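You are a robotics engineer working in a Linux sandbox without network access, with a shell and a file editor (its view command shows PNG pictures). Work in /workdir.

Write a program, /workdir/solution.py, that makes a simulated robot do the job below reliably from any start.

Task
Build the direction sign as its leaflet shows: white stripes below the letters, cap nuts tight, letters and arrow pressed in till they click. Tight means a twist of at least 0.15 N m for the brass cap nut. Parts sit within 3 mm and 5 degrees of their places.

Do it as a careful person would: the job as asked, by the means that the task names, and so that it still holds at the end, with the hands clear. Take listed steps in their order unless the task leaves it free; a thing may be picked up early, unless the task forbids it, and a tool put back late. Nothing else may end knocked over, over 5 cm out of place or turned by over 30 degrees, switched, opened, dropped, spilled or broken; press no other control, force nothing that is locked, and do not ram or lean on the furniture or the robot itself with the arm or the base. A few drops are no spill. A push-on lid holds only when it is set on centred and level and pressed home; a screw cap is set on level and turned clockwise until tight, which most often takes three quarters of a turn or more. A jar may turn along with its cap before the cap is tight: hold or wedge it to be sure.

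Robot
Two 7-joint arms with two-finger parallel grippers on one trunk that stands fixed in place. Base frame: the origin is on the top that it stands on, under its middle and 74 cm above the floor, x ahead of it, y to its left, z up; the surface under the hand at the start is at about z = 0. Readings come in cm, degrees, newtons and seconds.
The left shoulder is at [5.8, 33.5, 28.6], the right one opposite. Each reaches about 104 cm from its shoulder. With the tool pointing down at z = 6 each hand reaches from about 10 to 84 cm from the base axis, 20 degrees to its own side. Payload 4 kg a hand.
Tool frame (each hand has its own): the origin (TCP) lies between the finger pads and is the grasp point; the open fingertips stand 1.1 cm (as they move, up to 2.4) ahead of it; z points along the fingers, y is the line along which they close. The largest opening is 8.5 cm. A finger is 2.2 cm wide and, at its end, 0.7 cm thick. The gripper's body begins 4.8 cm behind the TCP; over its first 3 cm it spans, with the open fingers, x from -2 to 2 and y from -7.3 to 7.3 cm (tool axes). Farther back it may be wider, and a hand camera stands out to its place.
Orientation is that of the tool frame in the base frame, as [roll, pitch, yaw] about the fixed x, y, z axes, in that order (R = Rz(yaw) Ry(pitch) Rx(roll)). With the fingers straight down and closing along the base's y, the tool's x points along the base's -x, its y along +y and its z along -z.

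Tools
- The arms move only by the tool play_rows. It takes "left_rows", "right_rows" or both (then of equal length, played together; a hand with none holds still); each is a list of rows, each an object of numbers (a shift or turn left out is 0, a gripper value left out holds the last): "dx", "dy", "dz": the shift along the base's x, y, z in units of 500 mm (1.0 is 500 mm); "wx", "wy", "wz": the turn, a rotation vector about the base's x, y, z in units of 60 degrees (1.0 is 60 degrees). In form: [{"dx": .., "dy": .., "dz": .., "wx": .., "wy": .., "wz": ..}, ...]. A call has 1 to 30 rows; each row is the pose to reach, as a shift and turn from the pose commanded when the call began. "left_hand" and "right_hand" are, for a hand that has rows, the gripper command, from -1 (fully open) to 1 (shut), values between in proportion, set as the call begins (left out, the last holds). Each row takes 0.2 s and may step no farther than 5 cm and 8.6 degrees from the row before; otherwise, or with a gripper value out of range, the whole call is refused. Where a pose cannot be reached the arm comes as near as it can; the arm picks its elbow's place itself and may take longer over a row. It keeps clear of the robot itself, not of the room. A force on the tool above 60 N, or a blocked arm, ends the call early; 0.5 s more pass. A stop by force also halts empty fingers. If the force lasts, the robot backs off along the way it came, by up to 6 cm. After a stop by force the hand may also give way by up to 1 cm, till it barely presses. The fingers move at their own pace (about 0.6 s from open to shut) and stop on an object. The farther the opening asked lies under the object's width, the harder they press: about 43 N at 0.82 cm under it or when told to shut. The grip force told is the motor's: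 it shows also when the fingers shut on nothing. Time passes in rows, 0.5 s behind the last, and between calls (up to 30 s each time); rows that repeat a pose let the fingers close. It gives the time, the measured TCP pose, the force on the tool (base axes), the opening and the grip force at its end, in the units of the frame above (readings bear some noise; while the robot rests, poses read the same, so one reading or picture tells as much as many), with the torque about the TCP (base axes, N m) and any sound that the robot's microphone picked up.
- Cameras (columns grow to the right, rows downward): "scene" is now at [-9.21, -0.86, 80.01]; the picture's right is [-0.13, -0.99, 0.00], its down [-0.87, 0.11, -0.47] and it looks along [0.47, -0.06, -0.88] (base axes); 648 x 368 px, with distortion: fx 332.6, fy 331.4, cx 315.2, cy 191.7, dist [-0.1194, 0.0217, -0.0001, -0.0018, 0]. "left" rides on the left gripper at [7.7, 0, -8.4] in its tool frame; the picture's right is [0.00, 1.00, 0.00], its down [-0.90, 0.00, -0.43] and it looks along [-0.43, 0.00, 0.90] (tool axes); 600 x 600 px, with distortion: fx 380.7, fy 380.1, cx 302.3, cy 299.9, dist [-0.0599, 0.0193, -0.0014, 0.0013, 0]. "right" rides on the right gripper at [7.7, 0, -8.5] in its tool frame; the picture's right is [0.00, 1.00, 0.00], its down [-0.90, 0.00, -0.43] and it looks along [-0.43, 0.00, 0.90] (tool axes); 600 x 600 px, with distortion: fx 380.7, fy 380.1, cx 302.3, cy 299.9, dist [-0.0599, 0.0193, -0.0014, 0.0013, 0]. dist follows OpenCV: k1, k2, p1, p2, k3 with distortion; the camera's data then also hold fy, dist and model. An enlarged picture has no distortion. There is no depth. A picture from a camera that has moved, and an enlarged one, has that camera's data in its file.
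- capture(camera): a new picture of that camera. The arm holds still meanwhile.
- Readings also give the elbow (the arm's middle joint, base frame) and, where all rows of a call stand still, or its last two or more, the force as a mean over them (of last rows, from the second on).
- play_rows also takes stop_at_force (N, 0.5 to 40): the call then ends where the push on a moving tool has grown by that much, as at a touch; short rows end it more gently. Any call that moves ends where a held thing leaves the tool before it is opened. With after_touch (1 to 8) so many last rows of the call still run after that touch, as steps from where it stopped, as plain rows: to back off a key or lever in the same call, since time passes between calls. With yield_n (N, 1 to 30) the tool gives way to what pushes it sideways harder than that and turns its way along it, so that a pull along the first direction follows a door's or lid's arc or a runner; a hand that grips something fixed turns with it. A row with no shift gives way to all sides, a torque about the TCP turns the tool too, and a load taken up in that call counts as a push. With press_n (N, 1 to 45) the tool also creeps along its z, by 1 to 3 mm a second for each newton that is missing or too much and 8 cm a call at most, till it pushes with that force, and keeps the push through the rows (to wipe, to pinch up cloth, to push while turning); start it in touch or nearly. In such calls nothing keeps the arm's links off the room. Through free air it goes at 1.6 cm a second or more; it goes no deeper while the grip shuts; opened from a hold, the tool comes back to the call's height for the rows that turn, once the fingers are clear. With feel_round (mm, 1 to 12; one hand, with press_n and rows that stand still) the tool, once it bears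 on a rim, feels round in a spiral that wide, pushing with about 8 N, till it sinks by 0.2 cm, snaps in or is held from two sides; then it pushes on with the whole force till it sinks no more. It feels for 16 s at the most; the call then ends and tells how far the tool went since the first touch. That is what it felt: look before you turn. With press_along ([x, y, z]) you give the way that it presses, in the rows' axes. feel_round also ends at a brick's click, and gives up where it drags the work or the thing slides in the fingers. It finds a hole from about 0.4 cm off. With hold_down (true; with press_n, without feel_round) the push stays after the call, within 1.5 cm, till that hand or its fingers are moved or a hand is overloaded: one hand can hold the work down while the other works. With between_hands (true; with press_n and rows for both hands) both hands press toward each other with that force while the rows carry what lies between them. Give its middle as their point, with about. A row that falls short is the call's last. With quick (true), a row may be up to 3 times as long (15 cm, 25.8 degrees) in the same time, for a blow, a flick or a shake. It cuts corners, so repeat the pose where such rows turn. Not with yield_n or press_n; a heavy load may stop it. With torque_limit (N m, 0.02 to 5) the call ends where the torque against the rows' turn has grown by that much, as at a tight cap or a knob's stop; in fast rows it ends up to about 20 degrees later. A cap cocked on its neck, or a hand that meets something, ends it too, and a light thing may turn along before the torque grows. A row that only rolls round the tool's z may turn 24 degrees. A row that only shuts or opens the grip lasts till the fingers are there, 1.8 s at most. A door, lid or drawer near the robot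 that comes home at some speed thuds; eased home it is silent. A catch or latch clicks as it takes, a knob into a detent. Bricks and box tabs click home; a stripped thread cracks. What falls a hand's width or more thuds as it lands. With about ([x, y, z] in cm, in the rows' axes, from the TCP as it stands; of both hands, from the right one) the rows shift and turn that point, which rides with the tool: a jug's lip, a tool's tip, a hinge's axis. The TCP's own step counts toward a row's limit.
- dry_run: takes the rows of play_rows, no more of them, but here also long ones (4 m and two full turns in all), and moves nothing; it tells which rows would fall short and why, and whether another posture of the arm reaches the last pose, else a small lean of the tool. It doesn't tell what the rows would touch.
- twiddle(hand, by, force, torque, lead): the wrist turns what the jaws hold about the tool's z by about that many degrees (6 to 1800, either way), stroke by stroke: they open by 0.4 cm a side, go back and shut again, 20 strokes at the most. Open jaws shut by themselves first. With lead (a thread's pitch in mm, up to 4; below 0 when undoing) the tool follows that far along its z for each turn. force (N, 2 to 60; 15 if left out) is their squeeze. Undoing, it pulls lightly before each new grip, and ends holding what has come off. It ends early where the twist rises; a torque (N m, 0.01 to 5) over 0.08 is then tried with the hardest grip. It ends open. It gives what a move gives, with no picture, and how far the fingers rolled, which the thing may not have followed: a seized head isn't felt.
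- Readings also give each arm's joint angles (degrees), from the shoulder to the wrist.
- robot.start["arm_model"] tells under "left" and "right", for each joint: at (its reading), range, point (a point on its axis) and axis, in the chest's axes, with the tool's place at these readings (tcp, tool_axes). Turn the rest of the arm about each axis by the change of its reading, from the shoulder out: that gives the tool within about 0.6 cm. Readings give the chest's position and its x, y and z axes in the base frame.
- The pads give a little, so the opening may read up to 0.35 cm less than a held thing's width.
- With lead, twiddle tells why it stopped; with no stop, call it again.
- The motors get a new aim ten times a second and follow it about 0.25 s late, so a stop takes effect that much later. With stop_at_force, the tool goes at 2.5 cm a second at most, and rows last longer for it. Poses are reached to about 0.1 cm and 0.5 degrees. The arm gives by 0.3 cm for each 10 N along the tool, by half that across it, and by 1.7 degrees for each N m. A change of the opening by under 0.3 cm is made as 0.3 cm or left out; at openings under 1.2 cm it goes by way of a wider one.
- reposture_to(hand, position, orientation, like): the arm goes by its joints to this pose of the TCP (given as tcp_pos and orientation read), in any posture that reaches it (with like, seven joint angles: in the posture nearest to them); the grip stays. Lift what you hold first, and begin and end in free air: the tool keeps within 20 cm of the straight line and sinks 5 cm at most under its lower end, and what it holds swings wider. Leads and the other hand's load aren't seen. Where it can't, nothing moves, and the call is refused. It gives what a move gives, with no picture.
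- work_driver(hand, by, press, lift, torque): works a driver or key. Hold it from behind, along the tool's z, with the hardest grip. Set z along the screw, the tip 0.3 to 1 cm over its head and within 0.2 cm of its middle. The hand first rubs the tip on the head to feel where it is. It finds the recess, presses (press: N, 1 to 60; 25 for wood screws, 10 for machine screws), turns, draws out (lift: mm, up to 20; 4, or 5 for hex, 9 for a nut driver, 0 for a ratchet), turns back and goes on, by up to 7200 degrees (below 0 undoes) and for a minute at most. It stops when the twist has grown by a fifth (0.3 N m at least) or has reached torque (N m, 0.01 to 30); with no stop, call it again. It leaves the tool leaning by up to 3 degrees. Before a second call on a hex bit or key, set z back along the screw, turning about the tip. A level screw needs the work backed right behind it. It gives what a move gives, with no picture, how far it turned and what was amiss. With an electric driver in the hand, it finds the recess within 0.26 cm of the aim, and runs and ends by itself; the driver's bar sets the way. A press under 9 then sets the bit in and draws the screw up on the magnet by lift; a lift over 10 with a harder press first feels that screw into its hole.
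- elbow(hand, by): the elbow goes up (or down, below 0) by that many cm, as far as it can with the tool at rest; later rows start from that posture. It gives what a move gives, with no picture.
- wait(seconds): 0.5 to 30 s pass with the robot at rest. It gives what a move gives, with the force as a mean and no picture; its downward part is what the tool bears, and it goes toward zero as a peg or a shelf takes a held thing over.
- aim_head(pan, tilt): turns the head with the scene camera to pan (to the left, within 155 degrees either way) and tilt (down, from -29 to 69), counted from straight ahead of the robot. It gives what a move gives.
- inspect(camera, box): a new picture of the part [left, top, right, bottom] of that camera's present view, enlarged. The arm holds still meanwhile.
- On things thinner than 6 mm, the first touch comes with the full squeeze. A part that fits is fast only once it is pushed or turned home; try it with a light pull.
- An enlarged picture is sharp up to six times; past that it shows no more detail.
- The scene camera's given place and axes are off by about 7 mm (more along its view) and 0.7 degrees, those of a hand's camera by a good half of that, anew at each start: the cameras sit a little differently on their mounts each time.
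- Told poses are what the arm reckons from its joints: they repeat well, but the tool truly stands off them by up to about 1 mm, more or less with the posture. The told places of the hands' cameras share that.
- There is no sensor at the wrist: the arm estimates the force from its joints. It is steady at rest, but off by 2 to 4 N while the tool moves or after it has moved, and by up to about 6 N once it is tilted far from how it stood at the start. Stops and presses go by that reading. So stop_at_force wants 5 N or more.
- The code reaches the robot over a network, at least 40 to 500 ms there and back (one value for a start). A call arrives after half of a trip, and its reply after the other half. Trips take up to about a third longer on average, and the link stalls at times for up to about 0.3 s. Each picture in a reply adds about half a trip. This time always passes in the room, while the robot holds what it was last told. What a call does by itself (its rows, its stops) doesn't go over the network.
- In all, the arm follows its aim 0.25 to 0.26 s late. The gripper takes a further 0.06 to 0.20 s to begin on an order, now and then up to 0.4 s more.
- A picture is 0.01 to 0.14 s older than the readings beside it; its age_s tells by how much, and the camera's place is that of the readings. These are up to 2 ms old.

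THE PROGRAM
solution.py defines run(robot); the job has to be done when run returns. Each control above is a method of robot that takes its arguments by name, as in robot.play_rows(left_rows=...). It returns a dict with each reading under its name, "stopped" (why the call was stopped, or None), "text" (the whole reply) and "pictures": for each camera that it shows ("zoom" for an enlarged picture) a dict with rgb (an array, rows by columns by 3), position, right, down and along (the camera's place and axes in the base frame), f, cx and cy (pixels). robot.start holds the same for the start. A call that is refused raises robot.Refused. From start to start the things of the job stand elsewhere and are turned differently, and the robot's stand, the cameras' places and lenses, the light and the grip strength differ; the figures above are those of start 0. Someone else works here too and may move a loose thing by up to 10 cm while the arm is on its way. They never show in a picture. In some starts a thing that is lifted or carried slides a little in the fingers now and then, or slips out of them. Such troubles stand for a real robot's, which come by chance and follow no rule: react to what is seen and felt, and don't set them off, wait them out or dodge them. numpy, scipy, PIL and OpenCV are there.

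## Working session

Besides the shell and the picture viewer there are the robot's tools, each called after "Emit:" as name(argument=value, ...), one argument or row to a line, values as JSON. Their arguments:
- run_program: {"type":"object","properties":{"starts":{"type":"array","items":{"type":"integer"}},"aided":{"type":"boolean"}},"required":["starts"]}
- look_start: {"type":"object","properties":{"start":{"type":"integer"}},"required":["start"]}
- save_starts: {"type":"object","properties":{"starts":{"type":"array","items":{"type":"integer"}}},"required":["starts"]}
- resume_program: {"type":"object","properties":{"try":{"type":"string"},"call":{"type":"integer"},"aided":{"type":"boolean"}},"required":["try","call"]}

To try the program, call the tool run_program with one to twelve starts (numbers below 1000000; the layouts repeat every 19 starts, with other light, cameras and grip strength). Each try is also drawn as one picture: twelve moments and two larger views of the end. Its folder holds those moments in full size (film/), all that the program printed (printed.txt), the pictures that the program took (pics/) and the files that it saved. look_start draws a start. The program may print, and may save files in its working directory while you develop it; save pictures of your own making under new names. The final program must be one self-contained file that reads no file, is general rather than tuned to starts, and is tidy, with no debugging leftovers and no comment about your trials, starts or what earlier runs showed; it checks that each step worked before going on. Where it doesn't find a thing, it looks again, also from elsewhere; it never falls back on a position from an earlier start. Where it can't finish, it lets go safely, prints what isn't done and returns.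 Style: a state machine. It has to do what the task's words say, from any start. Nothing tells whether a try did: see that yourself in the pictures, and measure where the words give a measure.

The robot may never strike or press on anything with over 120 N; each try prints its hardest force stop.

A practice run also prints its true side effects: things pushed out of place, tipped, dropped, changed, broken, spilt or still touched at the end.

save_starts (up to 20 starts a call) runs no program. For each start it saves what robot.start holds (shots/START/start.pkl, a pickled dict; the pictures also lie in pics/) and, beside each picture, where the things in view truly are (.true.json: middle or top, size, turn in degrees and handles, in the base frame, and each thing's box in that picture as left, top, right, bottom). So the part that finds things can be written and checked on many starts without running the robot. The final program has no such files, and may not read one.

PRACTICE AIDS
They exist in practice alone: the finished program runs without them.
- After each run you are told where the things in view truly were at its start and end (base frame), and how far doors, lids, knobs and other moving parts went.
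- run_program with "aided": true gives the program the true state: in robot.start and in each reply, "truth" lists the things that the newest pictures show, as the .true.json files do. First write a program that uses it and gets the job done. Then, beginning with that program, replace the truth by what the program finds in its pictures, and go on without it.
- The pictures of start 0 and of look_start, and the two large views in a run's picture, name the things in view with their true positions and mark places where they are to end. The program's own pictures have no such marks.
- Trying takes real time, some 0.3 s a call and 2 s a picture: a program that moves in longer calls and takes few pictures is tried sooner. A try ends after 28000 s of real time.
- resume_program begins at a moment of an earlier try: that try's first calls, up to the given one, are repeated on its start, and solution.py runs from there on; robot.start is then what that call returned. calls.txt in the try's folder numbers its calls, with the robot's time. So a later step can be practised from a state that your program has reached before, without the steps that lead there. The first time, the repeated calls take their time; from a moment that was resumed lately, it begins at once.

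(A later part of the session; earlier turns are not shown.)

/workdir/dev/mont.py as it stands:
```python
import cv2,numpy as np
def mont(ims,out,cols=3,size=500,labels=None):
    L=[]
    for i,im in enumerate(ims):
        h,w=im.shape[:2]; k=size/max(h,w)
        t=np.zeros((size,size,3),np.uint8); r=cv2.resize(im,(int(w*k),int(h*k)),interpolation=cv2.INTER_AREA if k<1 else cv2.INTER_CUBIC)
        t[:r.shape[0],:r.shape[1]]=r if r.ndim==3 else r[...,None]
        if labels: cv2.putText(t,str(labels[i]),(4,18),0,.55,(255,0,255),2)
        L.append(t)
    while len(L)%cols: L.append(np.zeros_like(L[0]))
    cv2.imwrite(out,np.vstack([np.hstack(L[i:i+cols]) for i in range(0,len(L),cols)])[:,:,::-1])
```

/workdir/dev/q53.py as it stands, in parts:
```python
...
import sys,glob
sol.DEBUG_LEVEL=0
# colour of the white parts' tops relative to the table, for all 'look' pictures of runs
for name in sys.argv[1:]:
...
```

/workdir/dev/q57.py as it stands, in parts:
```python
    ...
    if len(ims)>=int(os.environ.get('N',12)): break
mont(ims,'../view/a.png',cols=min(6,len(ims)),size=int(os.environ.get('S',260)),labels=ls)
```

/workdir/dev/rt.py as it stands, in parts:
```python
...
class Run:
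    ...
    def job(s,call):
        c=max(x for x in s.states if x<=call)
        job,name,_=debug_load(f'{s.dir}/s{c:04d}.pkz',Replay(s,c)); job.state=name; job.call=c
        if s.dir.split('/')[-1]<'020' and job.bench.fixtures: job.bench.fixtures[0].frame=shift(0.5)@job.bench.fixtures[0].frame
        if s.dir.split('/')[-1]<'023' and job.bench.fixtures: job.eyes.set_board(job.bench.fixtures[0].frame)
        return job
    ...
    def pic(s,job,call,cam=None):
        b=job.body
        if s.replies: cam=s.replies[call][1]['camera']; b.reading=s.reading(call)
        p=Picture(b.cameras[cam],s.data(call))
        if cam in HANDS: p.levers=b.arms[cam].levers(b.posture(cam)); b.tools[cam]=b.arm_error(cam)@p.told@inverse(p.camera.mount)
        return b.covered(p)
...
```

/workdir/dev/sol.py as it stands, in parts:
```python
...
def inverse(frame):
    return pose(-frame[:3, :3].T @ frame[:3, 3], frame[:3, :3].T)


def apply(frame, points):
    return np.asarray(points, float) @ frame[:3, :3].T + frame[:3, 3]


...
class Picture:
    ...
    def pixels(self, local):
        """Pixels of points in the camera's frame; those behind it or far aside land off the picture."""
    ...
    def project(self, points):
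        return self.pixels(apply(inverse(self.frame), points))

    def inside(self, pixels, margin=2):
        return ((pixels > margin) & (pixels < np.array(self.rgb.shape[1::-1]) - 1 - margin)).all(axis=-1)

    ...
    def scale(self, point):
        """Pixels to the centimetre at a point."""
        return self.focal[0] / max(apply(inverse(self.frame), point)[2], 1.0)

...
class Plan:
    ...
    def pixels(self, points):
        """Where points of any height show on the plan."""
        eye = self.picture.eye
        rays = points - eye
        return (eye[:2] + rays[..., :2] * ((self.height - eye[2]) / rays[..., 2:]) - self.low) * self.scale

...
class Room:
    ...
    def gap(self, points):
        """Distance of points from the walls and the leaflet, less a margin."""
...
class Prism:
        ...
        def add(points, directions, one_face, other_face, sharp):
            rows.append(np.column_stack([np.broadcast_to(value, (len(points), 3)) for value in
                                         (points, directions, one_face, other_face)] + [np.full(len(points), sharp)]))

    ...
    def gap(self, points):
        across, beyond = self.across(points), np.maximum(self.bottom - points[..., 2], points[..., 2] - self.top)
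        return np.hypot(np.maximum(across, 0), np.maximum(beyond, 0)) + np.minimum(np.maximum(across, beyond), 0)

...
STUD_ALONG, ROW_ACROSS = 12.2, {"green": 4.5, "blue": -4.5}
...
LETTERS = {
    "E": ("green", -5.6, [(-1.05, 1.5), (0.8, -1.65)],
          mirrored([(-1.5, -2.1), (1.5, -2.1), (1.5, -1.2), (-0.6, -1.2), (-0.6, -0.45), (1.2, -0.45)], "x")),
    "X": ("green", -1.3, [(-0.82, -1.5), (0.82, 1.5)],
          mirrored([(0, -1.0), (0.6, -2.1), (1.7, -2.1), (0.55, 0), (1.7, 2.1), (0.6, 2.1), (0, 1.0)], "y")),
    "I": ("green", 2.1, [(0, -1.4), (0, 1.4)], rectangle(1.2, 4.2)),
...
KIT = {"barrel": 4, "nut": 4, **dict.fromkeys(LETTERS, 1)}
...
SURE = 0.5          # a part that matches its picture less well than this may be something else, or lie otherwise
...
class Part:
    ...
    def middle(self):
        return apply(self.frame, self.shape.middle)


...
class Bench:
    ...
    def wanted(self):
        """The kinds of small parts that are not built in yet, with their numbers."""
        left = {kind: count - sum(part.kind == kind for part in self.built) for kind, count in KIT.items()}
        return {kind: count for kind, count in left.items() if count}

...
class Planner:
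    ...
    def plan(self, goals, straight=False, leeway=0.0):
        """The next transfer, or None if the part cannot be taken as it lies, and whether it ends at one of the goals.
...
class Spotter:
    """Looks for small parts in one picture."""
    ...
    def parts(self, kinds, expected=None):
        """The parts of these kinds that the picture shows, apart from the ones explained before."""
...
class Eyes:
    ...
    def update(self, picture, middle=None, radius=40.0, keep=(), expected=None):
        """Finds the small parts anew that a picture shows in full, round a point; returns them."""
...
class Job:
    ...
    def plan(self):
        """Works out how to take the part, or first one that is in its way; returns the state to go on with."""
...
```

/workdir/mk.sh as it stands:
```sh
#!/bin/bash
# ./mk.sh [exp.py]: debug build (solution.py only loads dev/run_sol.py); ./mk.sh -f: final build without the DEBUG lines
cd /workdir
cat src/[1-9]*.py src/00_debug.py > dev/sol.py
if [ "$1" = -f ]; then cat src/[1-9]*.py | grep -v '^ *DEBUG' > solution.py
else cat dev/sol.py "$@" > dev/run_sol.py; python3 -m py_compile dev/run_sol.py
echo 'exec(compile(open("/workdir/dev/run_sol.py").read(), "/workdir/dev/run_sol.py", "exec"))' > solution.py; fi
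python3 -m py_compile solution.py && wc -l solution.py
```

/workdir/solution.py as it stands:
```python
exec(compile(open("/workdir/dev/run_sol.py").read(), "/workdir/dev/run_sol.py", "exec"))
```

```bash
cd /workdir/dev && cat > q58.py <<'EOF'
from rt import *
import sys, time
# q58 runs...: replay the first survey's tiles, compare with truth
def kind_of(n):
    n=n.lower()
    for k in ('barrel','nut','arrow'):
        if k in n: return k
    if 'letter ' in n: return n.split('letter ')[1][0].upper()
tot=dict(ok=0,weak=0,wrong=0,miss=0,ph=0,rid=0,hid=0)
for name in sys.argv[1:]:
    r=Run(name); s1=r.states[1]; j=r.job(s1); t0=time.time()
    j.bench.loose=[q for q in j.bench.loose if q.kind in ROW_ACROSS]; e=j.eyes; e.unseen[:]=True; e.riddles=[]; e.refuted=[]; e.cleared=[]
    truth={}; done=[]
    for c in sorted(r.files):
        if c>s1: break
        for t in r.replies[c][2].get('truth',[]):
            if 'centre' in t and kind_of(t['name']): truth[t['name']]=np.array(t['centre'])
        if r.replies[c][0]=='inspect' and r.replies[c][1]['camera']=='scene':
            done+=e.update(r.pic(j,c),keep=done)
    out=[]; used=set()
    for n,m in truth.items():
        near=[q for q in j.bench.loose if q.kind in KIT and np.linalg.norm((q.middle-m)[:2])<2.5]
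        q=min(near,key=lambda q:np.linalg.norm(q.middle-m),default=None)
        if q is None:
            hid=e.unseen[np.linalg.norm(e.grid-m,axis=1).argmin()]; tot['hid' if hid else 'miss']+=1
            if not hid: out.append(f"MISS {kind_of(n)} {m[:2].round()}")
            continue
        used.add(q)
        if q.kind!=kind_of(n): tot['wrong']+=1; out.append(f"WRONG {kind_of(n)} as {q.kind} {q.worth:.2f} {m[:2].round()}")
        elif q.worth<SURE: tot['weak']+=1; out.append(f"weak {q.kind} {q.worth:.2f}")
        else: tot['ok']+=1
    for q in j.bench.loose:
        if q.kind in KIT and q not in used: tot['ph']+=1; out.append(f"PH {q.kind} {q.middle.round()} {q.worth:.2f}")
    rid=[p.round() for col,p in e.riddles if all(np.linalg.norm((p-m)[:2])>3 for m in truth.values())]; tot['rid']+=len(rid)
    print(name,len(truth),f'{time.time()-t0:.0f}s','; '.join(out),'| riddles',[x[:2].tolist() for x in rid],flush=True)
print(tot)
EOF
cd /workdir && ./mk.sh >/dev/null && cd dev && (timeout 560 python3 q58.py $(cd ../runs; echo 024_start*) > /tmp/a58.txt 2>&1 &  timeout 560 python3 q58.py $(cd ../runs; echo 027_start*) > /tmp/b58.txt 2>&1; wait); cut -c1-330 /tmp/a58.txt /tmp/b58.txt
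```

```text
seen scene ('E', [61.8, 27.0, 1.4], 0.7) ('T', [47.3, 7.9, 1.2], 0.53) ('I', [49.0, 36.8, 0.6], 0.46) ('barrel', [47.5, -1.1, 0.9], 0.49) ('barrel', [47.1, -7.0, 0.9], 0.48)
seen scene ('W', [27.6, 11.6, 1.3], 0.64) ('X', [34.0, 41.6, 1.4], 0.43) ('barrel', [13.2, 1.1, 0.9], 0.77)
seen scene ('C', [7.4, 10.7, 1.3], 0.49)
seen scene ('nut', [40.5, -32.4, 0.6], 0.82) ('nut', [48.2, -14.1, 0.6], 0.85)
seen scene ('arrow', [17.8, -7.4, 1.3], 0.78) ('nut', [20.7, -27.7, 0.6], 0.82) ('barrel', [21.6, -16.6, 0.9], 0.68)
seen scene
seen scene ('nut', [30.5, -57.1, 0.6], 0.89)
seen scene
seen scene
024_start19 7 32s weak barrel 0.48; weak X 0.43; weak I 0.46; PH barrel [48. -1.  1.] 0.49; PH barrel [13.  1.  1.] 0.77; PH C [ 7. 11.  1.] 0.49; PH nut [ 40. -32.   1.] 0.82; PH nut [ 48. -14.   1.] 0.85; PH arrow [18. -7.  1.] 0.78; PH barrel [ 22. -17.   1.] 0.68; PH nut [ 30. -57.   1.] 0.89 | riddles []
seen scene ('arrow', [58.4, 1.2, 1.4], 0.76) ('barrel', [50.4, 20.4, 0.9], 0.64) ('barrel', [44.2, -7.9, 0.9], 0.74)
seen scene ('W', [38.3, 24.6, 1.3], 0.74) ('C', [26.4, -6.9, 1.3], 0.68) ('T', [27.6, 20.7, 1.2], 0.77) ('barrel', [38.4, -8.4, 0.9], 0.72)
seen scene ('X', [12.1, 17.6, 1.4], 0.73) ('I', [15.5, 1.4, 0.6], 0.69)
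seen scene
seen scene ('nut', [36.8, -45.6, 0.6], 0.82)
seen scene ('barrel', [40.3, -12.2, 0.9], 0.72)
seen scene ('E', [9.7, -7.2, 1.4], 0.7)
seen scene
seen scene ('nut', [38.3, -69.3, 0.6], 0.89)
seen scene ('nut', [27.1, -74.4, 0.6], 0.85)
seen scene
seen scene
024_start20 9 7s PH barrel [50. 20.  1.] 0.64; PH barrel [44. -8.  1.] 0.74; PH barrel [38. -8.  1.] 0.72; PH nut [ 37. -46.   1.] 0.82; PH nut [ 27. -74.   1.] 0.85 | riddles []
seen scene ('W', [54.1, 26.3, 1.3], 0.82) ('C', [57.5, 15.6, 1.3], 0.73) ('T', [39.7, 2.6, 1.2], 0.73) ('nut', [48.9, 0.5, 0.6], 0.85) ('barrel', [61.4, 20.2, 0.9], 0.33) ('barrel', [49.1, -11.4, 1.0], 0.36)
seen scene ('arrow', [39.7, 34.2, 1.4], 0.77) ('E', [16.0, 11.6, 1.4], 0.8) ('barrel', [16.8, 4.3, 0.9], 0.73)
seen scene ('X', [9.2, 15.4, 1.4], 0.73) ('I', [7.4, 8.9, 0.6], 0.66)
seen scene
seen scene ('nut', [19.6, -28.2, 0.6], 0.81) ('nut', [14.0, -12.9, 0.6], 0.74) ('barrel', [19.2, -17.3, 0.9], 0.72)
seen scene
seen scene ('nut', [30.5, -59.9, 0.6], 0.88)
seen scene
seen scene
024_start24 7 15s weak barrel 0.36; PH C [58. 16.  1.] 0.73; PH nut [49.  1.  1.] 0.85; PH barrel [61. 20.  1.] 0.33; PH arrow [40. 34.  1.] 0.77; PH barrel [17.  4.  1.] 0.73; PH nut [ 20. -28.   1.] 0.81; PH nut [ 14. -13.   1.] 0.74; PH barrel [ 19. -17.   1.] 0.72 | riddles [[62.0, 21.0]]
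seen scene ('E', [58.2, 13.2, 1.4], 0.73) ('arrow', [46.8, 30.2, 1.4], 0.81) ('I', [49.5, 6.9, 0.6], 0.75) ('barrel', [47.4, -5.4, 0.9], 0.62) ('barrel', [49.6, -9.3, 0.9], 0.52)
seen scene ('W', [15.0, 14.9, 1.3], 0.78) ('X', [38.8, 32.7, 1.4], 0.73) ('C', [15.2, 8.2, 1.3], 0.81) ('barrel', [13.9, 22.9, 0.9], 0.69)
seen scene
seen scene ('nut', [46.9, -15.5, 0.6], 0.9) ('nut', [35.9, -35.3, 0.6], 0.9)
seen scene ('T', [12.7, -10.0, 1.2], 0.73) ('nut', [28.9, -31.9, 0.6], 0.88) ('barrel', [20.1, -9.8, 0.9], 0.8)
seen scene
seen scene ('nut', [38.5, -65.6, 0.6], 0.89)
seen scene
seen scene
024_start26 7 17s PH arrow [47. 30.  1.] 0.81; PH barrel [47. -5.  1.] 0.62; PH barrel [50. -9.  1.] 0.52; PH C [15.  8.  1.] 0.81; PH nut [ 47. -16.   1.] 0.90; PH nut [ 29. -32.   1.] 0.88; PH barrel [ 20. -10.   1.] 0.80; PH nut [ 39. -66.   1.] 0.89 | riddles []
seen scene ('X', [47.6, -0.2, 1.4], 0.79) ('arrow', [53.6, 20.0, 1.4], 0.76) ('I', [42.7, 6.8, 0.6], 0.68) ('nut', [46.1, -10.3, 0.6], 0.87) ('barrel', [48.6, 33.3, 0.9], 0.54) ('barrel', [50.0, -6.3, 0.9], 0.44)
seen scene ('W', [39.8, 29.4, 1.7], 0.68) ('E', [22.0, 35.6, 1.4], 0.72) ('C', [30.3, 10.0, 1.7], 0.63) ('T', [18.5, 3.4, 1.2], 0.72) ('barrel', [18.9, 18.4, 0.9], 0.64) ('barrel', [31.7, 34.8, 0.9], 0.51)
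seen scene
seen scene ('nut', [36.2, -38.0, 0.6], 0.84)
seen scene ('nut', [21.7, -33.2, 0.6], 0.82) ('nut', [15.9, -22.3, 0.6], 0.76)
seen scene
seen scene
seen scene
seen scene
024_start27 7 20s PH arrow [54. 20.  1.] 0.76; PH nut [ 46. -10.   1.] 0.87; PH barrel [49. 33.  1.] 0.54; PH barrel [50. -6.  1.] 0.44; PH C [30. 10.  2.] 0.63; PH barrel [19. 18.  1.] 0.64; PH nut [ 36. -38.   1.] 0.84; PH nut [ 22. -33.   1.] 0.82 | riddles [[51.0, -6.0]]
seen scene ('I', [56.0, 29.7, 0.6], 0.77)
seen scene ('C', [37.4, 7.2, 1.3], 0.69) ('arrow', [33.5, 15.1, 2.0], 0.94) ('barrel', [36.5, 32.1, 0.9], 0.56)
seen scene ('W', [12.9, 3.8, 1.3], 0.83) ('E', [24.7, 29.9, 1.3], 0.86) ('X', [20.6, 7.8, 1.4], 0.67) ('barrel', [6.0, 14.6, 0.9], 0.85) ('barrel', [20.2, 18.9, 0.9], 0.81)
seen scene
seen scene ('barrel', [48.0, -9.1, 0.9], 0.58)
seen scene ('nut', [25.4, -32.2, 0.6], 0.85)
seen scene ('T', [19.8, -3.6, 1.2], 0.82) ('nut', [12.0, -20.7, 0.6], 0.84) ('nut', [13.0, -9.2, 0.6], 0.89)
seen scene
seen scene ('nut', [43.6, -57.3, 0.6], 0.72)
seen scene
seen scene
seen scene
024_start28 7 8s PH C [37.  7.  1.] 0.69; PH arrow [33. 15.  2.] 0.94; PH barrel [37. 32.  1.] 0.56; PH barrel [ 6. 15.  1.] 0.85; PH barrel [48. -9.  1.] 0.58; PH nut [ 25. -32.   1.] 0.85; PH nut [ 12. -21.   1.] 0.84; PH nut [ 44. -57.   1.] 0.72 | riddles []
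seen scene ('W', [45.1, 39.9, 1.3], 0.72) ('I', [50.4, 29.5, 0.6], 0.58) ('barrel', [48.9, 23.4, 0.9], 0.38) ('barrel', [56.7, 20.9, 0.9], 0.38)
seen scene ('X', [35.8, 38.9, 1.4], 0.75) ('E', [34.5, 46.5, 0.6], 0.38) ('C', [28.3, 16.0, 1.3], 0.58)
seen scene ('arrow', [12.5, 17.8, 1.4], 0.77) ('T', [17.2, 35.9, 1.2], 0.67) ('barrel', [21.1, 42.7, 0.9], 0.4)
seen scene
seen scene ('nut', [36.6, -26.3, 0.6], 0.83) ('nut', [37.4, -15.2, 0.6], 0.77) ('barrel', [32.8, -15.5, 1.0], 0.38)
seen scene ('nut', [27.6, -25.5, 0.6], 0.78) ('nut', [22.9, -19.8, 0.6], 0.77)
seen scene
seen scene
seen scene
seen scene
seen scene
seen scene
024_start31 7 26s weak barrel 0.38; weak E 0.38; PH barrel [57. 21.  1.] 0.38; PH C [28. 16.  1.] 0.58; PH arrow [13. 18.  1.] 0.77; PH barrel [21. 43.  1.] 0.40; PH nut [ 37. -26.   1.] 0.83; PH nut [ 37. -15.   1.] 0.77; PH barrel [ 33. -15.   1.] 0.38; PH nut [ 28. -26.   1.] 0.78 | riddles [[21.0, 43.0]]
seen scene ('E', [41.7, 19.1, 1.4], 0.79) ('C', [65.1, 24.9, 1.3], 0.75) ('barrel', [46.7, 10.4, 0.9], 0.69) ('barrel', [53.2, 42.0, 0.9], 0.55) ('barrel', [44.5, 14.6, 0.9], 0.63)
seen scene ('X', [21.1, 37.4, 1.4], 0.78) ('arrow', [14.4, 4.2, 1.4], 0.69) ('T', [16.7, 23.5, 1.2], 0.69) ('I', [40.5, 43.7, 0.6], 0.67)
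seen scene ('barrel', [5.9, 20.5, 0.9], 0.7)
seen scene ('nut', [46.2, -4.5, 0.6], 0.86) ('nut', [37.9, -24.2, 0.6], 0.86)
seen scene ('nut', [9.7, -22.7, 0.6], 0.79) ('nut', [11.7, -13.6, 0.6], 0.77)
seen scene
seen scene
seen scene
seen scene
024_start32 7 11s PH C [65. 25.  1.] 0.75; PH barrel [47. 10.  1.] 0.69; PH barrel [53. 42.  1.] 0.55; PH barrel [45. 15.  1.] 0.63; PH arrow [14.  4.  1.] 0.69; PH nut [46. -5.  1.] 0.86; PH nut [ 10. -23.   1.] 0.79; PH nut [ 12. -14.   1.] 0.77 | riddles []
seen scene ('C', [46.3, 23.9, 1.3], 0.74) ('X', [52.3, 16.5, 1.5], 0.61) ('T', [50.6, 4.0, 2.0], 0.76)
seen scene ('E', [26.3, 25.3, 1.4], 0.72) ('arrow', [19.2, -9.1, 1.4], 0.78) ('barrel', [33.2, 22.0, 0.9], 0.65)
seen scene ('W', [10.8, -2.5, 1.3], 0.63) ('I', [19.9, 9.6, 0.6], 0.66)
seen scene
seen scene
seen scene ('nut', [19.8, -15.8, 0.6], 0.82) ('barrel', [20.5, -32.6, 0.9], 0.71) ('barrel', [16.1, -30.1, 0.9], 0.59)
seen scene ('barrel', [15.1, -24.9, 0.9], 0.68)
seen scene
seen scene ('nut', [46.1, -71.4, 0.6], 0.85)
seen scene
seen scene
seen scene
024_start34 9 7s PH barrel [33. 22.  1.] 0.65; PH barrel [ 21. -33.   1.] 0.71; PH barrel [ 16. -30.   1.] 0.59; PH nut [ 46. -71.   1.] 0.85 | riddles []
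seen scene ('W', [47.0, 30.3, 1.3], 0.73) ('I', [62.8, 16.1, 0.6], 0.73) ('barrel', [50.2, 1.4, 1.0], 0.37)
seen scene ('X', [36.0, 29.3, 1.5], 0.68) ('E', [18.0, 10.5, 1.4], 0.63) ('C', [17.7, 26.9, 1.3], 0.67) ('arrow', [33.4, 15.0, 2.0], 0.78) ('T', [17.8, -5.6, 1.2], 0.72) ('barrel', [17.3, 3.5, 0.9], 0.68)
seen scene
seen scene ('nut', [42.7, -38.3, 0.6], 0.85) ('nut', [48.1, -22.4, 0.6], 0.87) ('nut', [38.6, -31.7, 0.6], 0.88)
seen scene ('barrel', [17.7, -11.3, 0.9], 0.69) ('nut', [7.7, -25.4, 0.6], 0.75) ('barrel', [21.0, -17.6, 0.9], 0.72)
seen scene
seen scene
seen scene
seen scene
024_start35 7 12s PH barrel [50.  1.  1.] 0.37; PH C [18. 27.  1.] 0.67; PH arrow [33. 15.  2.] 0.78; PH barrel [17.  4.  1.] 0.68; PH nut [ 43. -38.   1.] 0.85; PH nut [ 39. -32.   1.] 0.88; PH nut [  8. -25.   1.] 0.75; PH barrel [ 21. -18.   1.] 0.72 | riddles [[51.0, 2.0]]
{'ok': 67, 'weak': 6, 'wrong': 0, 'miss': 0, 'ph': 73, 'rid': 4, 'hid': 1}
seen scene ('arrow', [58.4, 1.3, 1.4], 0.66) ('barrel', [38.7, -8.4, 1.0], 0.38) ('barrel', [40.7, -12.3, 1.0], 0.34) ('barrel', [44.9, -7.9, 0.9], 0.28) ('barrel', [51.0, 20.7, 0.9], 0.23)
seen scene ('W', [38.4, 24.8, 1.3], 0.66) ('C', [26.5, -7.0, 1.3], 0.69) ('T', [27.6, 20.8, 1.2], 0.8) ('I', [15.6, 1.3, 0.6], 0.63)
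seen scene ('E', [9.8, -7.3, 1.4], 0.81) ('X', [12.1, 17.7, 1.4], 0.72)
seen scene ('nut', [37.0, -45.8, 0.6], 0.84)
seen scene
seen scene
seen scene ('nut', [27.3, -74.8, 0.6], 0.86) ('nut', [38.6, -69.5, 0.6], 0.86)
seen scene
seen scene
027_start58 9 20s weak barrel 0.34; PH barrel [39. -8.  1.] 0.38; PH barrel [45. -8.  1.] 0.28; PH barrel [51. 21.  1.] 0.23; PH nut [ 37. -46.   1.] 0.84; PH nut [ 27. -75.   1.] 0.86 | riddles [[51.0, 21.0]]
seen scene ('W', [59.5, 23.8, 1.3], 0.74) ('E', [46.3, 1.1, 1.4], 0.86) ('I', [48.7, 40.0, 0.6], 0.7) ('barrel', [44.9, 11.0, 0.9], 0.62)
seen scene ('X', [34.6, 41.0, 1.4], 0.79) ('C', [28.4, 14.6, 1.7], 0.69) ('arrow', [27.1, 33.3, 1.3], 0.7) ('T', [20.6, 21.3, 1.2], 0.73) ('barrel', [18.0, 2.5, 0.9], 0.72) ('barrel', [11.8, 3.9, 0.9], 0.72) ('barrel', [11.2, 8.9, 0.9], 0.73)
seen scene
seen scene ('nut', [43.5, -29.8, 0.6], 0.92)
seen scene ('nut', [16.6, -11.5, 0.6], 0.8) ('nut', [10.4, -11.0, 0.6], 0.76)
seen scene
seen scene ('nut', [28.1, -56.3, 0.6], 0.89)
seen scene
seen scene
027_start59 8 8s PH barrel [45. 11.  1.] 0.62; PH arrow [27. 33.  1.] 0.70; PH barrel [18.  2.  1.] 0.72; PH barrel [12.  4.  1.] 0.72; PH nut [ 17. -12.   1.] 0.80; PH nut [ 10. -11.   1.] 0.76; PH nut [ 28. -56.   1.] 0.89 | riddles []
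seen scene ('I', [46.7, 28.4, 0.6], 0.74) ('barrel', [44.0, 23.0, 0.9], 0.77)
seen scene
seen scene ('W', [16.2, 12.9, 1.5], 0.65) ('arrow', [19.6, 39.2, 1.4], 0.83) ('barrel', [14.2, 33.7, 0.9], 0.87)
seen scene ('X', [1.8, 13.5, 1.4], 0.74)
seen scene ('nut', [35.8, -30.5, 0.6], 0.84)
seen scene ('E', [17.9, -2.0, 1.4], 0.81) ('nut', [24.6, -32.9, 0.6], 0.86) ('nut', [14.6, -27.4, 0.6], 0.83) ('barrel', [13.1, -17.9, 0.9], 0.7)
seen scene ('C', [9.5, -10.6, 1.3], 0.71) ('T', [12.5, 3.9, 1.2], 0.45) ('barrel', [6.4, 7.6, 0.9], 0.84)
seen scene
seen scene
seen scene
seen scene
seen scene
027_start61 8 12s weak T 0.45; PH arrow [20. 39.  1.] 0.83; PH barrel [14. 34.  1.] 0.87; PH nut [ 25. -33.   1.] 0.86; PH nut [ 15. -27.   1.] 0.83; PH barrel [ 13. -18.   1.] 0.70; PH barrel [6. 8. 1.] 0.84 | riddles []
seen scene ('C', [47.3, 1.2, 1.3], 0.74) ('barrel', [39.9, 8.1, 0.9], 0.7) ('barrel', [54.2, 20.5, 1.0], 0.23)
seen scene ('W', [32.2, 33.3, 1.3], 0.78) ('I', [43.9, 31.9, 0.6], 0.7) ('nut', [35.9, -4.1, 0.6], 0.82) ('barrel', [35.0, 5.9, 0.9], 0.65)
seen scene ('E', [18.2, 20.4, 1.4], 0.77) ('X', [15.9, 6.6, 1.4], 0.64) ('T', [9.1, 20.1, 1.2], 0.7)
seen scene
seen scene ('arrow', [40.1, -27.2, 1.4], 0.73) ('nut', [44.8, -21.4, 0.6], 0.88) ('nut', [37.7, -17.0, 0.6], 0.79) ('barrel', [44.4, -7.3, 0.9], 0.49)
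seen scene
seen scene ('nut', [5.0, -22.0, 0.6], 0.76)
seen scene
seen scene
seen scene
seen scene
seen scene
027_start63 7 15s PH C [47.  1.  1.] 0.74; PH barrel [54. 20.  1.] 0.23; PH nut [36. -4.  1.] 0.82; PH barrel [35.  6.  1.] 0.65; PH arrow [ 40. -27.   1.] 0.73; PH nut [ 38. -17.   1.] 0.79; PH barrel [44. -7.  1.] 0.49; PH nut [  5. -22.   1.] 0.76 | riddles []
seen scene ('arrow', [53.4, 20.0, 1.4], 0.84) ('X', [47.7, -0.1, 1.4], 0.78) ('I', [42.8, 6.8, 0.6], 0.66) ('barrel', [50.8, -6.2, 0.9], 0.3) ('barrel', [48.3, 33.1, 0.9], 0.39)
seen scene ('W', [39.7, 29.2, 1.6], 0.66) ('C', [30.5, 9.9, 1.6], 0.66) ('barrel', [32.1, 34.9, 0.9], 0.26)
seen scene ('E', [22.0, 35.3, 1.4], 0.63) ('T', [18.8, 3.3, 1.2], 0.78) ('barrel', [19.1, 18.2, 0.9], 0.69)
seen scene
seen scene ('nut', [36.8, -37.8, 0.6], 0.81) ('nut', [46.3, -10.1, 0.6], 0.83)
seen scene ('nut', [22.4, -33.1, 0.6], 0.81) ('nut', [16.5, -22.3, 0.6], 0.79)
seen scene
seen scene
seen scene
seen scene
seen scene
seen scene
027_start65 7 20s weak barrel 0.26; PH arrow [53. 20.  1.] 0.84; PH barrel [51. -6.  1.] 0.30; PH barrel [48. 33.  1.] 0.39; PH C [31. 10.  2.] 0.66; PH barrel [19. 18.  1.] 0.69; PH nut [ 37. -38.   1.] 0.81; PH nut [ 46. -10.   1.] 0.83; PH nut [ 22. -33.   1.] 0.81 | riddles [[51.0, -6.0]]
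seen scene ('I', [55.8, 29.6, 0.6], 0.76)
seen scene ('C', [37.4, 7.2, 1.3], 0.74) ('arrow', [33.4, 15.1, 2.0], 0.9) ('barrel', [36.5, 32.0, 0.9], 0.68)
seen scene ('W', [13.0, 3.8, 1.3], 0.78) ('E', [24.7, 29.9, 1.3], 0.82) ('X', [20.6, 7.8, 1.4], 0.74) ('barrel', [20.2, 19.0, 0.9], 0.78) ('barrel', [6.1, 14.7, 0.9], 0.79)
seen scene
seen scene ('barrel', [47.9, -9.0, 0.9], 0.67)
seen scene ('nut', [25.4, -32.1, 0.6], 0.8)
seen scene ('T', [19.8, -3.5, 1.2], 0.82) ('nut', [12.1, -20.7, 0.6], 0.85) ('nut', [13.0, -9.1, 0.6], 0.89)
seen scene
seen scene ('nut', [43.6, -57.2, 0.6], 0.72)
seen scene
seen scene
seen scene
027_start66 7 8s PH C [37.  7.  1.] 0.74; PH arrow [33. 15.  2.] 0.90; PH barrel [36. 32.  1.] 0.68; PH barrel [ 6. 15.  1.] 0.79; PH barrel [48. -9.  1.] 0.67; PH nut [ 25. -32.   1.] 0.80; PH nut [ 12. -21.   1.] 0.85; PH nut [ 44. -57.   1.] 0.72 | riddles []
seen scene ('W', [45.3, 40.0, 1.3], 0.83) ('I', [50.5, 29.5, 0.6], 0.72) ('barrel', [49.4, 23.5, 1.0], 0.28) ('barrel', [56.7, 20.9, 0.9], 0.34)
seen scene ('E', [34.1, 46.1, 1.4], 0.68) ('X', [35.9, 38.9, 1.4], 0.78) ('C', [28.4, 15.9, 1.3], 0.67)
seen scene ('arrow', [12.6, 17.7, 1.4], 0.85) ('T', [17.3, 35.9, 1.2], 0.74) ('I', [20.9, 44.5, 0.6], 0.36)
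seen scene
seen scene ('nut', [36.7, -26.3, 0.6], 0.83) ('nut', [37.4, -15.3, 0.6], 0.8)
seen scene ('nut', [27.6, -25.5, 0.6], 0.8) ('nut', [23.0, -19.8, 0.6], 0.77) ('barrel', [32.7, -15.4, 0.9], 0.61)
seen scene
seen scene
seen scene
seen scene
seen scene
seen scene
027_start69 7 19s weak barrel 0.28; PH barrel [57. 21.  1.] 0.34; PH C [28. 16.  1.] 0.67; PH arrow [13. 18.  1.] 0.85; PH I [21. 44.  1.] 0.36; PH nut [ 37. -26.   1.] 0.83; PH nut [ 37. -15.   1.] 0.80; PH nut [ 28. -26.   1.] 0.80; PH barrel [ 33. -15.   1.] 0.61 | riddles [[58.0, 21.0], [22.0, 43.0]]
seen scene ('C', [65.3, 25.1, 1.3], 0.73) ('barrel', [53.3, 42.1, 0.9], 0.49) ('barrel', [46.8, 10.5, 0.9], 0.7) ('barrel', [44.6, 14.7, 0.9], 0.69)
seen scene ('E', [41.7, 19.1, 1.4], 0.77) ('I', [40.5, 43.8, 0.6], 0.67)
seen scene ('W', [24.0, 45.1, 1.3], 0.67) ('X', [21.0, 37.3, 1.4], 0.78) ('T', [16.6, 23.5, 1.2], 0.72) ('barrel', [5.9, 20.5, 0.9], 0.65)
seen scene
seen scene ('nut', [46.3, -4.5, 0.6], 0.85) ('nut', [38.0, -24.1, 0.6], 0.85)
seen scene
seen scene ('arrow', [14.3, 4.3, 1.4], 0.68) ('nut', [9.7, -22.5, 0.6], 0.75) ('nut', [11.7, -13.4, 0.6], 0.79)
seen scene
seen scene
seen scene
seen scene
seen scene
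027_start70 7 12s PH C [65. 25.  1.] 0.73; PH barrel [53. 42.  1.] 0.49; PH barrel [47. 11.  1.] 0.70; PH barrel [45. 15.  1.] 0.69; PH nut [46. -4.  1.] 0.85; PH arrow [14.  4.  1.] 0.68; PH nut [ 10. -22.   1.] 0.75; PH nut [ 12. -13.   1.] 0.79 | riddles []
seen scene ('X', [52.1, 16.3, 1.5], 0.66) ('T', [50.4, 3.9, 2.0], 0.64)
seen scene ('C', [46.1, 23.7, 1.3], 0.67) ('barrel', [33.7, 22.2, 0.9], 0.25)
seen scene ('W', [10.9, -2.5, 1.3], 0.66) ('E', [26.3, 25.2, 1.4], 0.6) ('I', [19.9, 9.5, 0.6], 0.59)
seen scene
seen scene
seen scene ('barrel', [20.6, -32.5, 0.9], 0.66)
seen scene ('arrow', [19.2, -9.1, 1.4], 0.79) ('nut', [19.8, -15.8, 0.6], 0.81) ('barrel', [16.6, -30.5, 0.9], 0.35) ('barrel', [15.1, -24.9, 0.9], 0.76)
seen scene
seen scene ('nut', [46.1, -71.4, 0.6], 0.86)
seen scene
seen scene
seen scene
027_start72 9 22s PH barrel [34. 22.  1.] 0.25; PH barrel [ 21. -33.   1.] 0.66; PH barrel [ 17. -31.   1.] 0.35; PH nut [ 46. -71.   1.] 0.86 | riddles [[2.0, 30.0], [17.0, -30.0], [2.0, -38.0]]
seen scene ('I', [63.3, 24.2, 0.6], 0.44) ('T', [47.6, 20.9, 1.5], 0.66) ('I', [50.0, 29.4, 0.6], 0.75) ('barrel', [35.6, 12.1, 1.0], 0.34)
seen scene ('W', [37.9, 41.2, 1.3], 0.71) ('X', [16.6, 24.3, 1.4], 0.63) ('barrel', [20.4, 33.2, 0.9], 0.57) ('barrel', [12.9, 17.2, 0.9], 0.68)
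seen scene
seen scene ('E', [41.0, -10.3, 1.4], 0.86)
seen scene ('barrel', [10.7, -3.4, 0.9], 0.3) ('nut', [14.2, -16.9, 0.6], 0.75) ('nut', [7.8, -14.1, 0.6], 0.81) ('nut', [11.3, -8.4, 0.6], 0.85)
seen scene
seen scene ('nut', [45.4, -52.8, 0.6], 0.88)
seen scene
seen scene
027_start75 7 18s MISS barrel [ 6. 10.]; PH I [63. 24.  1.] 0.44; PH barrel [36. 12.  1.] 0.34; PH barrel [20. 33.  1.] 0.57; PH barrel [13. 17.  1.] 0.68; PH barrel [11. -3.  1.] 0.30; PH nut [  8. -14.   1.] 0.81; PH nut [11. -8.  1.] 0.85; PH nut [ 45. -53.   1.] 0.88 | riddles [[64.0, 24.0], [11.0, -3.0]]
{'ok': 71, 'weak': 4, 'wrong': 0, 'miss': 1, 'ph': 70, 'rid': 9, 'hid': 0}
```

```bash
cd /workdir/dev && sed -n 1,30p ../src/00_debug.py | cut -c1-200; cat t.py | head -20
```

```text
import pickle, time, os
np.set_printoptions(precision=3, suppress=True, linewidth=200, legacy="1.25")
DEBUG_LEVEL = 1
DEBUG_STATE = {"calls": 0, "clock": 0.0, "file": None, "t0": time.time(), "truth": None}
def DEBUG(*a, level=1):
    f = DEBUG_STATE["file"]
    if f is None:
        if level <= DEBUG_LEVEL: print(*a)
    else:
        print(f"{'  ' * (level - 1)}[{DEBUG_STATE['calls']} {DEBUG_STATE['clock']:.0f}s]", *a, file=f, flush=True)
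def DEBUG_PIC(name, picture, items=(), cover=()):
    if DEBUG_STATE["file"] is None: return
    im = picture.rgb.copy()
    for sh, T in items:
        e = Edges(picture, sh, T, 0.03, cover); s = e.match(T)[2]
        for (u, v), w in zip(e.pixels, s): cv2.circle(im, (int(u * 16), int(v * 16)), 20, (0, 200, 0) if w > .5 else (255, 0, 0), -1, cv2.LINE_AA, 4)
    cv2.imwrite(f"d{DEBUG_STATE['calls']:04d}_{name}.jpg", im[:, :, ::-1])
class DebugRobot:
    def __init__(self, robot):
        self.real, self.start, self.Refused = robot, robot.start, robot.Refused
        DEBUG_STATE["file"] = open("log.txt", "w"); DEBUG_STATE["truth"] = robot.start.get("truth")
    def __getattr__(self, name):
        f = getattr(self.real, name)
        def g(**k):
            DEBUG_STATE["calls"] += 1
            r = f(**k)
            with open("replies.pkl", "ab") as out:
                pickle.dump((DEBUG_STATE["calls"], name, k, {a: ({n: {x: y for x, y in p.items() if x != "rgb"} for n, p in b.items()} if a == "pictures" else b) for a, b in r.items()}), out)
            DEBUG_STATE["clock"] = r.get("clock", DEBUG_STATE["clock"]); DEBUG_STATE["truth"] = r.get("truth", DEBUG_STATE["truth"])
from sol import *
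from mont import mont
import pickle,time,json
np.set_printoptions(precision=3,suppress=True,linewidth=170)
def draw(pic,items,cover=()):
    im=pic.rgb.copy()
    for sh,T in items:
        e=Edges(pic,sh,T,0.03,cover); s=e.match(T)[2]
        for (u,v),w in zip(e.pixels,s): cv2.circle(im,(int(u*16),int(v*16)),24,(0,200,0) if w>.5 else (255,0,0),-1,cv2.LINE_AA,4)
    return im
def cams(start,cal=True):
    C={n:Camera(n,start) for n in ('scene','left','right')}
    if cal:
        C['right'].correction=twisted(np.eye(4),np.array([-0.087,-0.009,0.735,-0.636,-0.145,-0.537])); C['left'].correction=twisted(np.eye(4),np.array([0.036,0.083,0.194,-0.177,0.09,0.239]))
    return C
def fmt(T): return f"{T[:3,3]} yaw {heading(T):.1f} tilt {angle_between(T[:3,2],UP):.1f}"
def rect(pic,T,x0,x1,y0,y1,scale=120,grid=0.5,z=0,outl=()):
    "picture resampled on plane z of frame T; x right, y up"
    xs=np.arange(x0,x1,1/scale); ys=np.arange(y1,y0,-1/scale)
    P=np.stack([*np.meshgrid(xs,ys),np.full((len(ys),len(xs)),z)],-1)
```

```bash
cd /workdir/dev && python3 - <<'EOF'
s=open('q58.py').read()
s=s.replace("tot=dict(","sol.DEBUG_LEVEL=0\ntot=dict(")
s=s.replace("""    for c in sorted(r.files):
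        if c>s1: break
        for t in r.replies[c][2].get('truth',[]):
            if 'centre' in t and kind_of(t['name']): truth[t['name']]=np.array(t['centre'])
""","""    for c in sorted(r.replies):
        for t in r.replies[c][2].get('truth',[]):
            if 'centre' in t and kind_of(t['name']) and t['name'] not in truth: truth[t['name']]=np.array(t['centre'])
    truth={n:m for n,m in truth.items() if m[2]<2.4 and j.bench.plate.shape.gap(apply(inverse(j.bench.plate.frame),m[None]))[0]>1.2 or m[2]<2.2 and 'barrel' not in n and 'nut' not in n}
    for c in sorted(r.files):
        if c>s1: break
""")
open('q58.py','w').write(s)
EOF
cat > R58 <<'EOF'
#!/bin/bash
cd /workdir && ./mk.sh >/dev/null && cd dev
timeout 560 python3 q58.py $(cd ../runs; echo 024_start*) > /tmp/a58.txt 2>&1 &
timeout 560 python3 q58.py $(cd ../runs; echo 027_start*) > /tmp/b58.txt 2>&1; wait
cat /tmp/a58.txt /tmp/b58.txt | sed 's/_start/ /; s/  */ /g; s/| riddles \[\]//' | cut -c1-260
EOF
chmod +x R58; ./R58
```

```text
024 19 11 33s weak X 0.43; weak I 0.46; weak C 0.49; MISS barrel [42. 60.]; MISS barrel [42. 65.]; PH barrel [48. -1. 1.] 0.49; PH barrel [47. -7. 1.] 0.48; PH barrel [13. 1. 1.] 0.77; PH nut [ 40. -32. 1.] 0.82; PH nut [ 21. -28. 1.] 0.82; PH nut [ 30. -57. 1
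024 20 10 8s MISS barrel [42. 46.]; PH barrel [50. 20. 1.] 0.64; PH barrel [44. -8. 1.] 0.74; PH barrel [ 40. -12. 1.] 0.72; PH nut [ 38. -69. 1.] 0.89; PH nut [ 27. -74. 1.] 0.85 
024 24 7 15s PH C [58. 16. 1.] 0.73; PH nut [49. 1. 1.] 0.85; PH barrel [61. 20. 1.] 0.33; PH barrel [ 49. -11. 1.] 0.36; PH arrow [40. 34. 1.] 0.77; PH barrel [17. 4. 1.] 0.73; PH nut [ 14. -13. 1.] 0.74; PH nut [ 30. -60. 1.] 0.88 | riddles [[62.0, 21.0]]
024 26 7 16s PH arrow [47. 30. 1.] 0.81; PH barrel [47. -5. 1.] 0.62; PH C [15. 8. 1.] 0.81; PH barrel [14. 23. 1.] 0.69; PH nut [ 47. -16. 1.] 0.90; PH nut [ 36. -35. 1.] 0.90; PH barrel [ 20. -10. 1.] 0.80; PH nut [ 39. -66. 1.] 0.89 
024 27 7 19s PH arrow [54. 20. 1.] 0.76; PH nut [ 46. -10. 1.] 0.87; PH barrel [49. 33. 1.] 0.54; PH barrel [50. -6. 1.] 0.44; PH C [30. 10. 2.] 0.63; PH barrel [32. 35. 1.] 0.51; PH nut [ 36. -38. 1.] 0.84; PH nut [ 16. -22. 1.] 0.76 | riddles [[51.0, -6.0]]
024 28 7 7s PH C [37. 7. 1.] 0.69; PH arrow [33. 15. 2.] 0.94; PH barrel [37. 32. 1.] 0.56; PH barrel [ 6. 15. 1.] 0.85; PH barrel [20. 19. 1.] 0.81; PH nut [ 12. -21. 1.] 0.84; PH nut [13. -9. 1.] 0.89; PH nut [ 44. -57. 1.] 0.72 
024 31 7 26s weak barrel 0.38; weak E 0.38; PH barrel [49. 23. 1.] 0.38; PH C [28. 16. 1.] 0.58; PH arrow [13. 18. 1.] 0.77; PH barrel [21. 43. 1.] 0.40; PH nut [ 37. -26. 1.] 0.83; PH nut [ 37. -15. 1.] 0.77; PH barrel [ 33. -15. 1.] 0.38; PH nut [ 23. -20. 1
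024 32 7 11s PH C [65. 25. 1.] 0.75; PH barrel [47. 10. 1.] 0.69; PH barrel [53. 42. 1.] 0.55; PH arrow [14. 4. 1.] 0.69; PH barrel [ 6. 20. 1.] 0.70; PH nut [46. -5. 1.] 0.86; PH nut [ 38. -24. 1.] 0.86; PH nut [ 12. -14. 1.] 0.77 
024 34 9 7s PH barrel [33. 22. 1.] 0.65; PH nut [ 20. -16. 1.] 0.82; PH barrel [ 16. -30. 1.] 0.59; PH barrel [ 15. -25. 1.] 0.68 
024 35 7 12s PH barrel [50. 1. 1.] 0.37; PH C [18. 27. 1.] 0.67; PH arrow [33. 15. 2.] 0.78; PH barrel [17. 4. 1.] 0.68; PH nut [ 43. -38. 1.] 0.85; PH nut [ 48. -22. 1.] 0.87; PH barrel [ 18. -11. 1.] 0.69; PH nut [ 8. -25. 1.] 0.75 | riddles [[51.0, 2.0]]
{'ok': 70, 'weak': 5, 'wrong': 0, 'miss': 3, 'ph': 71, 'rid': 4, 'hid': 1}
027 58 10 20s weak barrel 0.38; MISS barrel [42. 46.]; PH barrel [ 41. -12. 1.] 0.34; PH barrel [45. -8. 1.] 0.28; PH barrel [51. 21. 1.] 0.23; PH nut [ 27. -75. 1.] 0.86; PH nut [ 39. -69. 1.] 0.86 | riddles [[51.0, 21.0]]
027 59 10 7s MISS barrel [42. 60.]; PH barrel [18. 2. 1.] 0.72; PH barrel [12. 4. 1.] 0.72; PH barrel [11. 9. 1.] 0.73; PH nut [ 44. -30. 1.] 0.92; PH nut [ 17. -12. 1.] 0.80; PH nut [ 28. -56. 1.] 0.89 
027 61 10 12s weak T 0.45; PH barrel [44. 23. 1.] 0.77; PH barrel [14. 34. 1.] 0.87; PH nut [ 36. -31. 1.] 0.84; PH nut [ 25. -33. 1.] 0.86; PH barrel [6. 8. 1.] 0.84 
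027 63 11 15s PH barrel [40. 8. 1.] 0.70; PH barrel [54. 20. 1.] 0.23; PH nut [36. -4. 1.] 0.82; PH nut [ 45. -21. 1.] 0.88; PH barrel [44. -7. 1.] 0.49; PH nut [ 5. -22. 1.] 0.76 
027 65 11 20s MISS barrel [42. 56.]; MISS barrel [42. 60.]; PH barrel [51. -6. 1.] 0.30; PH barrel [48. 33. 1.] 0.39; PH barrel [32. 35. 1.] 0.26; PH nut [ 37. -38. 1.] 0.81; PH nut [ 46. -10. 1.] 0.83; PH nut [ 16. -22. 1.] 0.79 | riddles [[51.0, -6.0]]
027 66 10 7s MISS barrel [42. 56.]; PH barrel [36. 32. 1.] 0.68; PH barrel [20. 19. 1.] 0.78; PH barrel [ 6. 15. 1.] 0.79; PH nut [ 12. -21. 1.] 0.85; PH nut [13. -9. 1.] 0.89; PH nut [ 44. -57. 1.] 0.72 
027 69 8 19s weak barrel 0.34; PH barrel [49. 24. 1.] 0.28; PH C [28. 16. 1.] 0.67; PH arrow [13. 18. 1.] 0.85; PH I [21. 44. 1.] 0.36; PH nut [ 37. -26. 1.] 0.83; PH nut [ 37. -15. 1.] 0.80; PH nut [ 23. -20. 1.] 0.77; PH barrel [ 33. -15. 1.] 0.61 | riddles 
027 70 11 11s MISS barrel [42. 70.]; PH barrel [53. 42. 1.] 0.49; PH barrel [47. 11. 1.] 0.70; PH barrel [ 6. 20. 1.] 0.65; PH nut [46. -4. 1.] 0.85; PH nut [ 38. -24. 1.] 0.85; PH nut [ 12. -13. 1.] 0.79 
027 72 11 23s PH barrel [34. 22. 1.] 0.25; PH nut [ 20. -16. 1.] 0.81; PH barrel [ 17. -31. 1.] 0.35; PH barrel [ 15. -25. 1.] 0.76 | riddles [[2.0, 30.0], [17.0, -30.0], [2.0, -38.0]]
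027 75 11 18s WRONG C as barrel 0.30 [10. -2.]; WRONG arrow as I 0.44 [63. 24.]; MISS barrel [38. 60.]; MISS barrel [38. 65.]; PH barrel [36. 12. 1.] 0.34; PH barrel [20. 33. 1.] 0.57; PH nut [ 14. -17. 1.] 0.75; PH nut [11. -8. 1.] 0.85; PH nut [ 45. -53. 1.]
{'ok': 83, 'weak': 3, 'wrong': 2, 'miss': 8, 'ph': 57, 'rid': 6, 'hid': 7}
```

```bash
cd /workdir/dev && cat > q58.py <<'EOF'
from rt import *
import sys, time
# q58 runs...: replay the first survey's tiles; compact summary
sol.DEBUG_LEVEL=0
sure=weak=0
for name in sys.argv[1:]:
    r=Run(name); s1=r.states[1]; j=r.job(s1); t0=time.time()
    j.bench.loose=[q for q in j.bench.loose if q.kind in ROW_ACROSS]; e=j.eyes; e.unseen[:]=True; e.riddles=[]; e.refuted=[]; e.dismissed=[]
    done=[]
    for c in sorted(r.files):
        if c>s1: break
        if r.replies[c][0]=='inspect' and r.replies[c][1]['camera']=='scene':
            done+=e.update(r.pic(j,c),keep=done)
    L=[q for q in j.bench.loose if q.kind in KIT]
    sure+=sum(q.worth>SURE for q in L); weak+=sum(q.worth<=SURE for q in L)
    print(name,f'{time.time()-t0:.0f}s','b',[int(100*q.worth) for q in L if q.kind=='barrel'],'n',sum(q.kind=='nut' for q in L),''.join(sorted(q.kind[0] for q in L if q.kind in LETTERS)),
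          [f'{q.kind}{q.worth:.2f}' for q in L if q.kind!='barrel' and q.worth<SURE] or '',[p[:2].round().astype(int).tolist() for _,p in e.riddles] or '',flush=True)
print('sure',sure,'weak',weak)
EOF
./R58
```

```text
024 19 35s b [49, 48, 76, 67] n 4 CEITWXa ['I0.46', 'X0.43', 'C0.49'] [[34, 42]]
024 20 7s b [64, 73, 72, 71] n 3 CEITWXa 
024 24 16s b [32, 35, 73, 72] n 4 CEITWXa [[62, 21]]
024 26 18s b [61, 52, 69, 80] n 4 CEITWXa 
024 27 21s b [53, 43, 64, 50] n 4 CEITWXa [[51, -6]]
024 28 8s b [56, 84, 80, 57] n 4 CEITWXa 
024 31 26s b [38, 37, 40, 38] n 4 CEITWXa ['E0.38'] [[21, 43]]
024 32 11s b [69, 54, 62, 70] n 4 CEITXa 
024 34 7s b [65, 70, 58, 67] n 2 CEITWXa 
024 35 12s b [36, 68, 69, 72] n 4 CEITWXa [[51, 2]]
sure 132 weak 14
027 58 21s b [37, 34, 28, 22] n 3 CEITWXa [[51, 21]]
027 59 8s b [62, 72, 72, 73] n 4 CEITWXa 
027 61 12s b [77, 87, 69, 83] n 3 CEITWXa ['T0.45'] [[14, 4]]
027 63 16s b [69, 23, 64, 49] n 4 CEITWXa 
027 65 21s b [29, 39, 26, 69] n 4 CEITWXa [[51, -6]]
027 66 7s b [67, 78, 79, 67] n 4 CEITWXa 
027 69 19s b [28, 33, 60] n 4 CEIITWXa ['I0.36'] [[58, 21], [22, 43]]
027 70 12s b [48, 69, 68, 65] n 4 CEITWXa 
027 72 22s b [25, 65, 34, 76] n 2 CEITWXa [[2, 30], [17, -30], [2, -38]]
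027 75 19s b [33, 57, 67, 29] n 4 EIITWX ['I0.44'] [[64, 24], [11, -3]]
sure 126 weak 19
```

```bash
cd /workdir/dev && cat > q59.py <<'EOF'
from rt import *
import sys
# q59 run x y [run x y ...]: survey tile crop + evidence at a place
a=sys.argv[1:]; ims=[]; ls=[]; sol.DEBUG_LEVEL=int(os.environ.get('D',0))
for name,x,y in zip(a[::3],a[1::3],a[2::3]):
    r=Run(name); s1=r.states[1]; j=r.job(s1); m=np.array([float(x),float(y),1.0]); j.bench.loose=[q for q in j.bench.loose if q.kind in ROW_ACROSS]
    best=None
    for c in sorted(r.files):
        if c<=s1 and r.replies[c][0]=='inspect' and r.replies[c][1]['camera']=='scene':
            p=r.pic(j,c)
            if p.inside(p.project(m[None]),40)[0]: best=p; break
    if best is None: continue
    S=Spotter(p,j.bench,j.body.room,m[:2]-25,m[:2]+25); ev=S.evidence['white'].copy(); k=S.plan.pixels(m).astype(int)
    found=[q for q in S.parts(j.bench.wanted()) if np.linalg.norm(q.middle-m)<4]
    print(name,[(q.kind,q.middle.round(1),round(q.worth,2)) for q in found])
    u,v=p.project(m[None])[0].astype(int); h=int(3.5*p.scale(m))
    ims+=[p.rgb[max(v-h,0):v+h,max(u-h,0):u+h], (np.repeat(ev[k[1]-28:k[1]+28,k[0]-28:k[0]+28].T[::-1,::-1,None],3,2)*255).astype(np.uint8)]; ls+=[name[4:],'']
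mont(ims,'../view/a.png',cols=min(8,len(ims)),size=int(os.environ.get('S',190)),labels=ls)
EOF
python3 q59.py 027_start58 51 20.7 027_start58 44.9 -7.9 027_start69 21.1 42.7 027_start65 32 35 027_start72 16.6 -30.5 027_start75 10 -2.5 027_start75 63.3 24.2 024_start31 34.3 46.3 | cut -c1-200
```

```text
027_start58 [('barrel', array([51. , 20.7,  0.9]), 0.24)]
027_start58 [('barrel', array([44.9, -7.9,  0.9]), 0.28)]
027_start69 [('barrel', array([21.5, 43.2,  0.9]), 0.27)]
027_start65 [('barrel', array([31.8, 34.6,  1. ]), 0.25)]
027_start72 [('barrel', array([ 16.1, -30. ,   0.9]), 0.73)]
027_start75 [('barrel', array([10.7, -3.4,  0.9]), 0.28)]
027_start75 [('I', array([63.3, 24.2,  0.6]), 0.44)]
024_start31 [('E', array([34. , 46. ,  1.4]), 0.5)]
```

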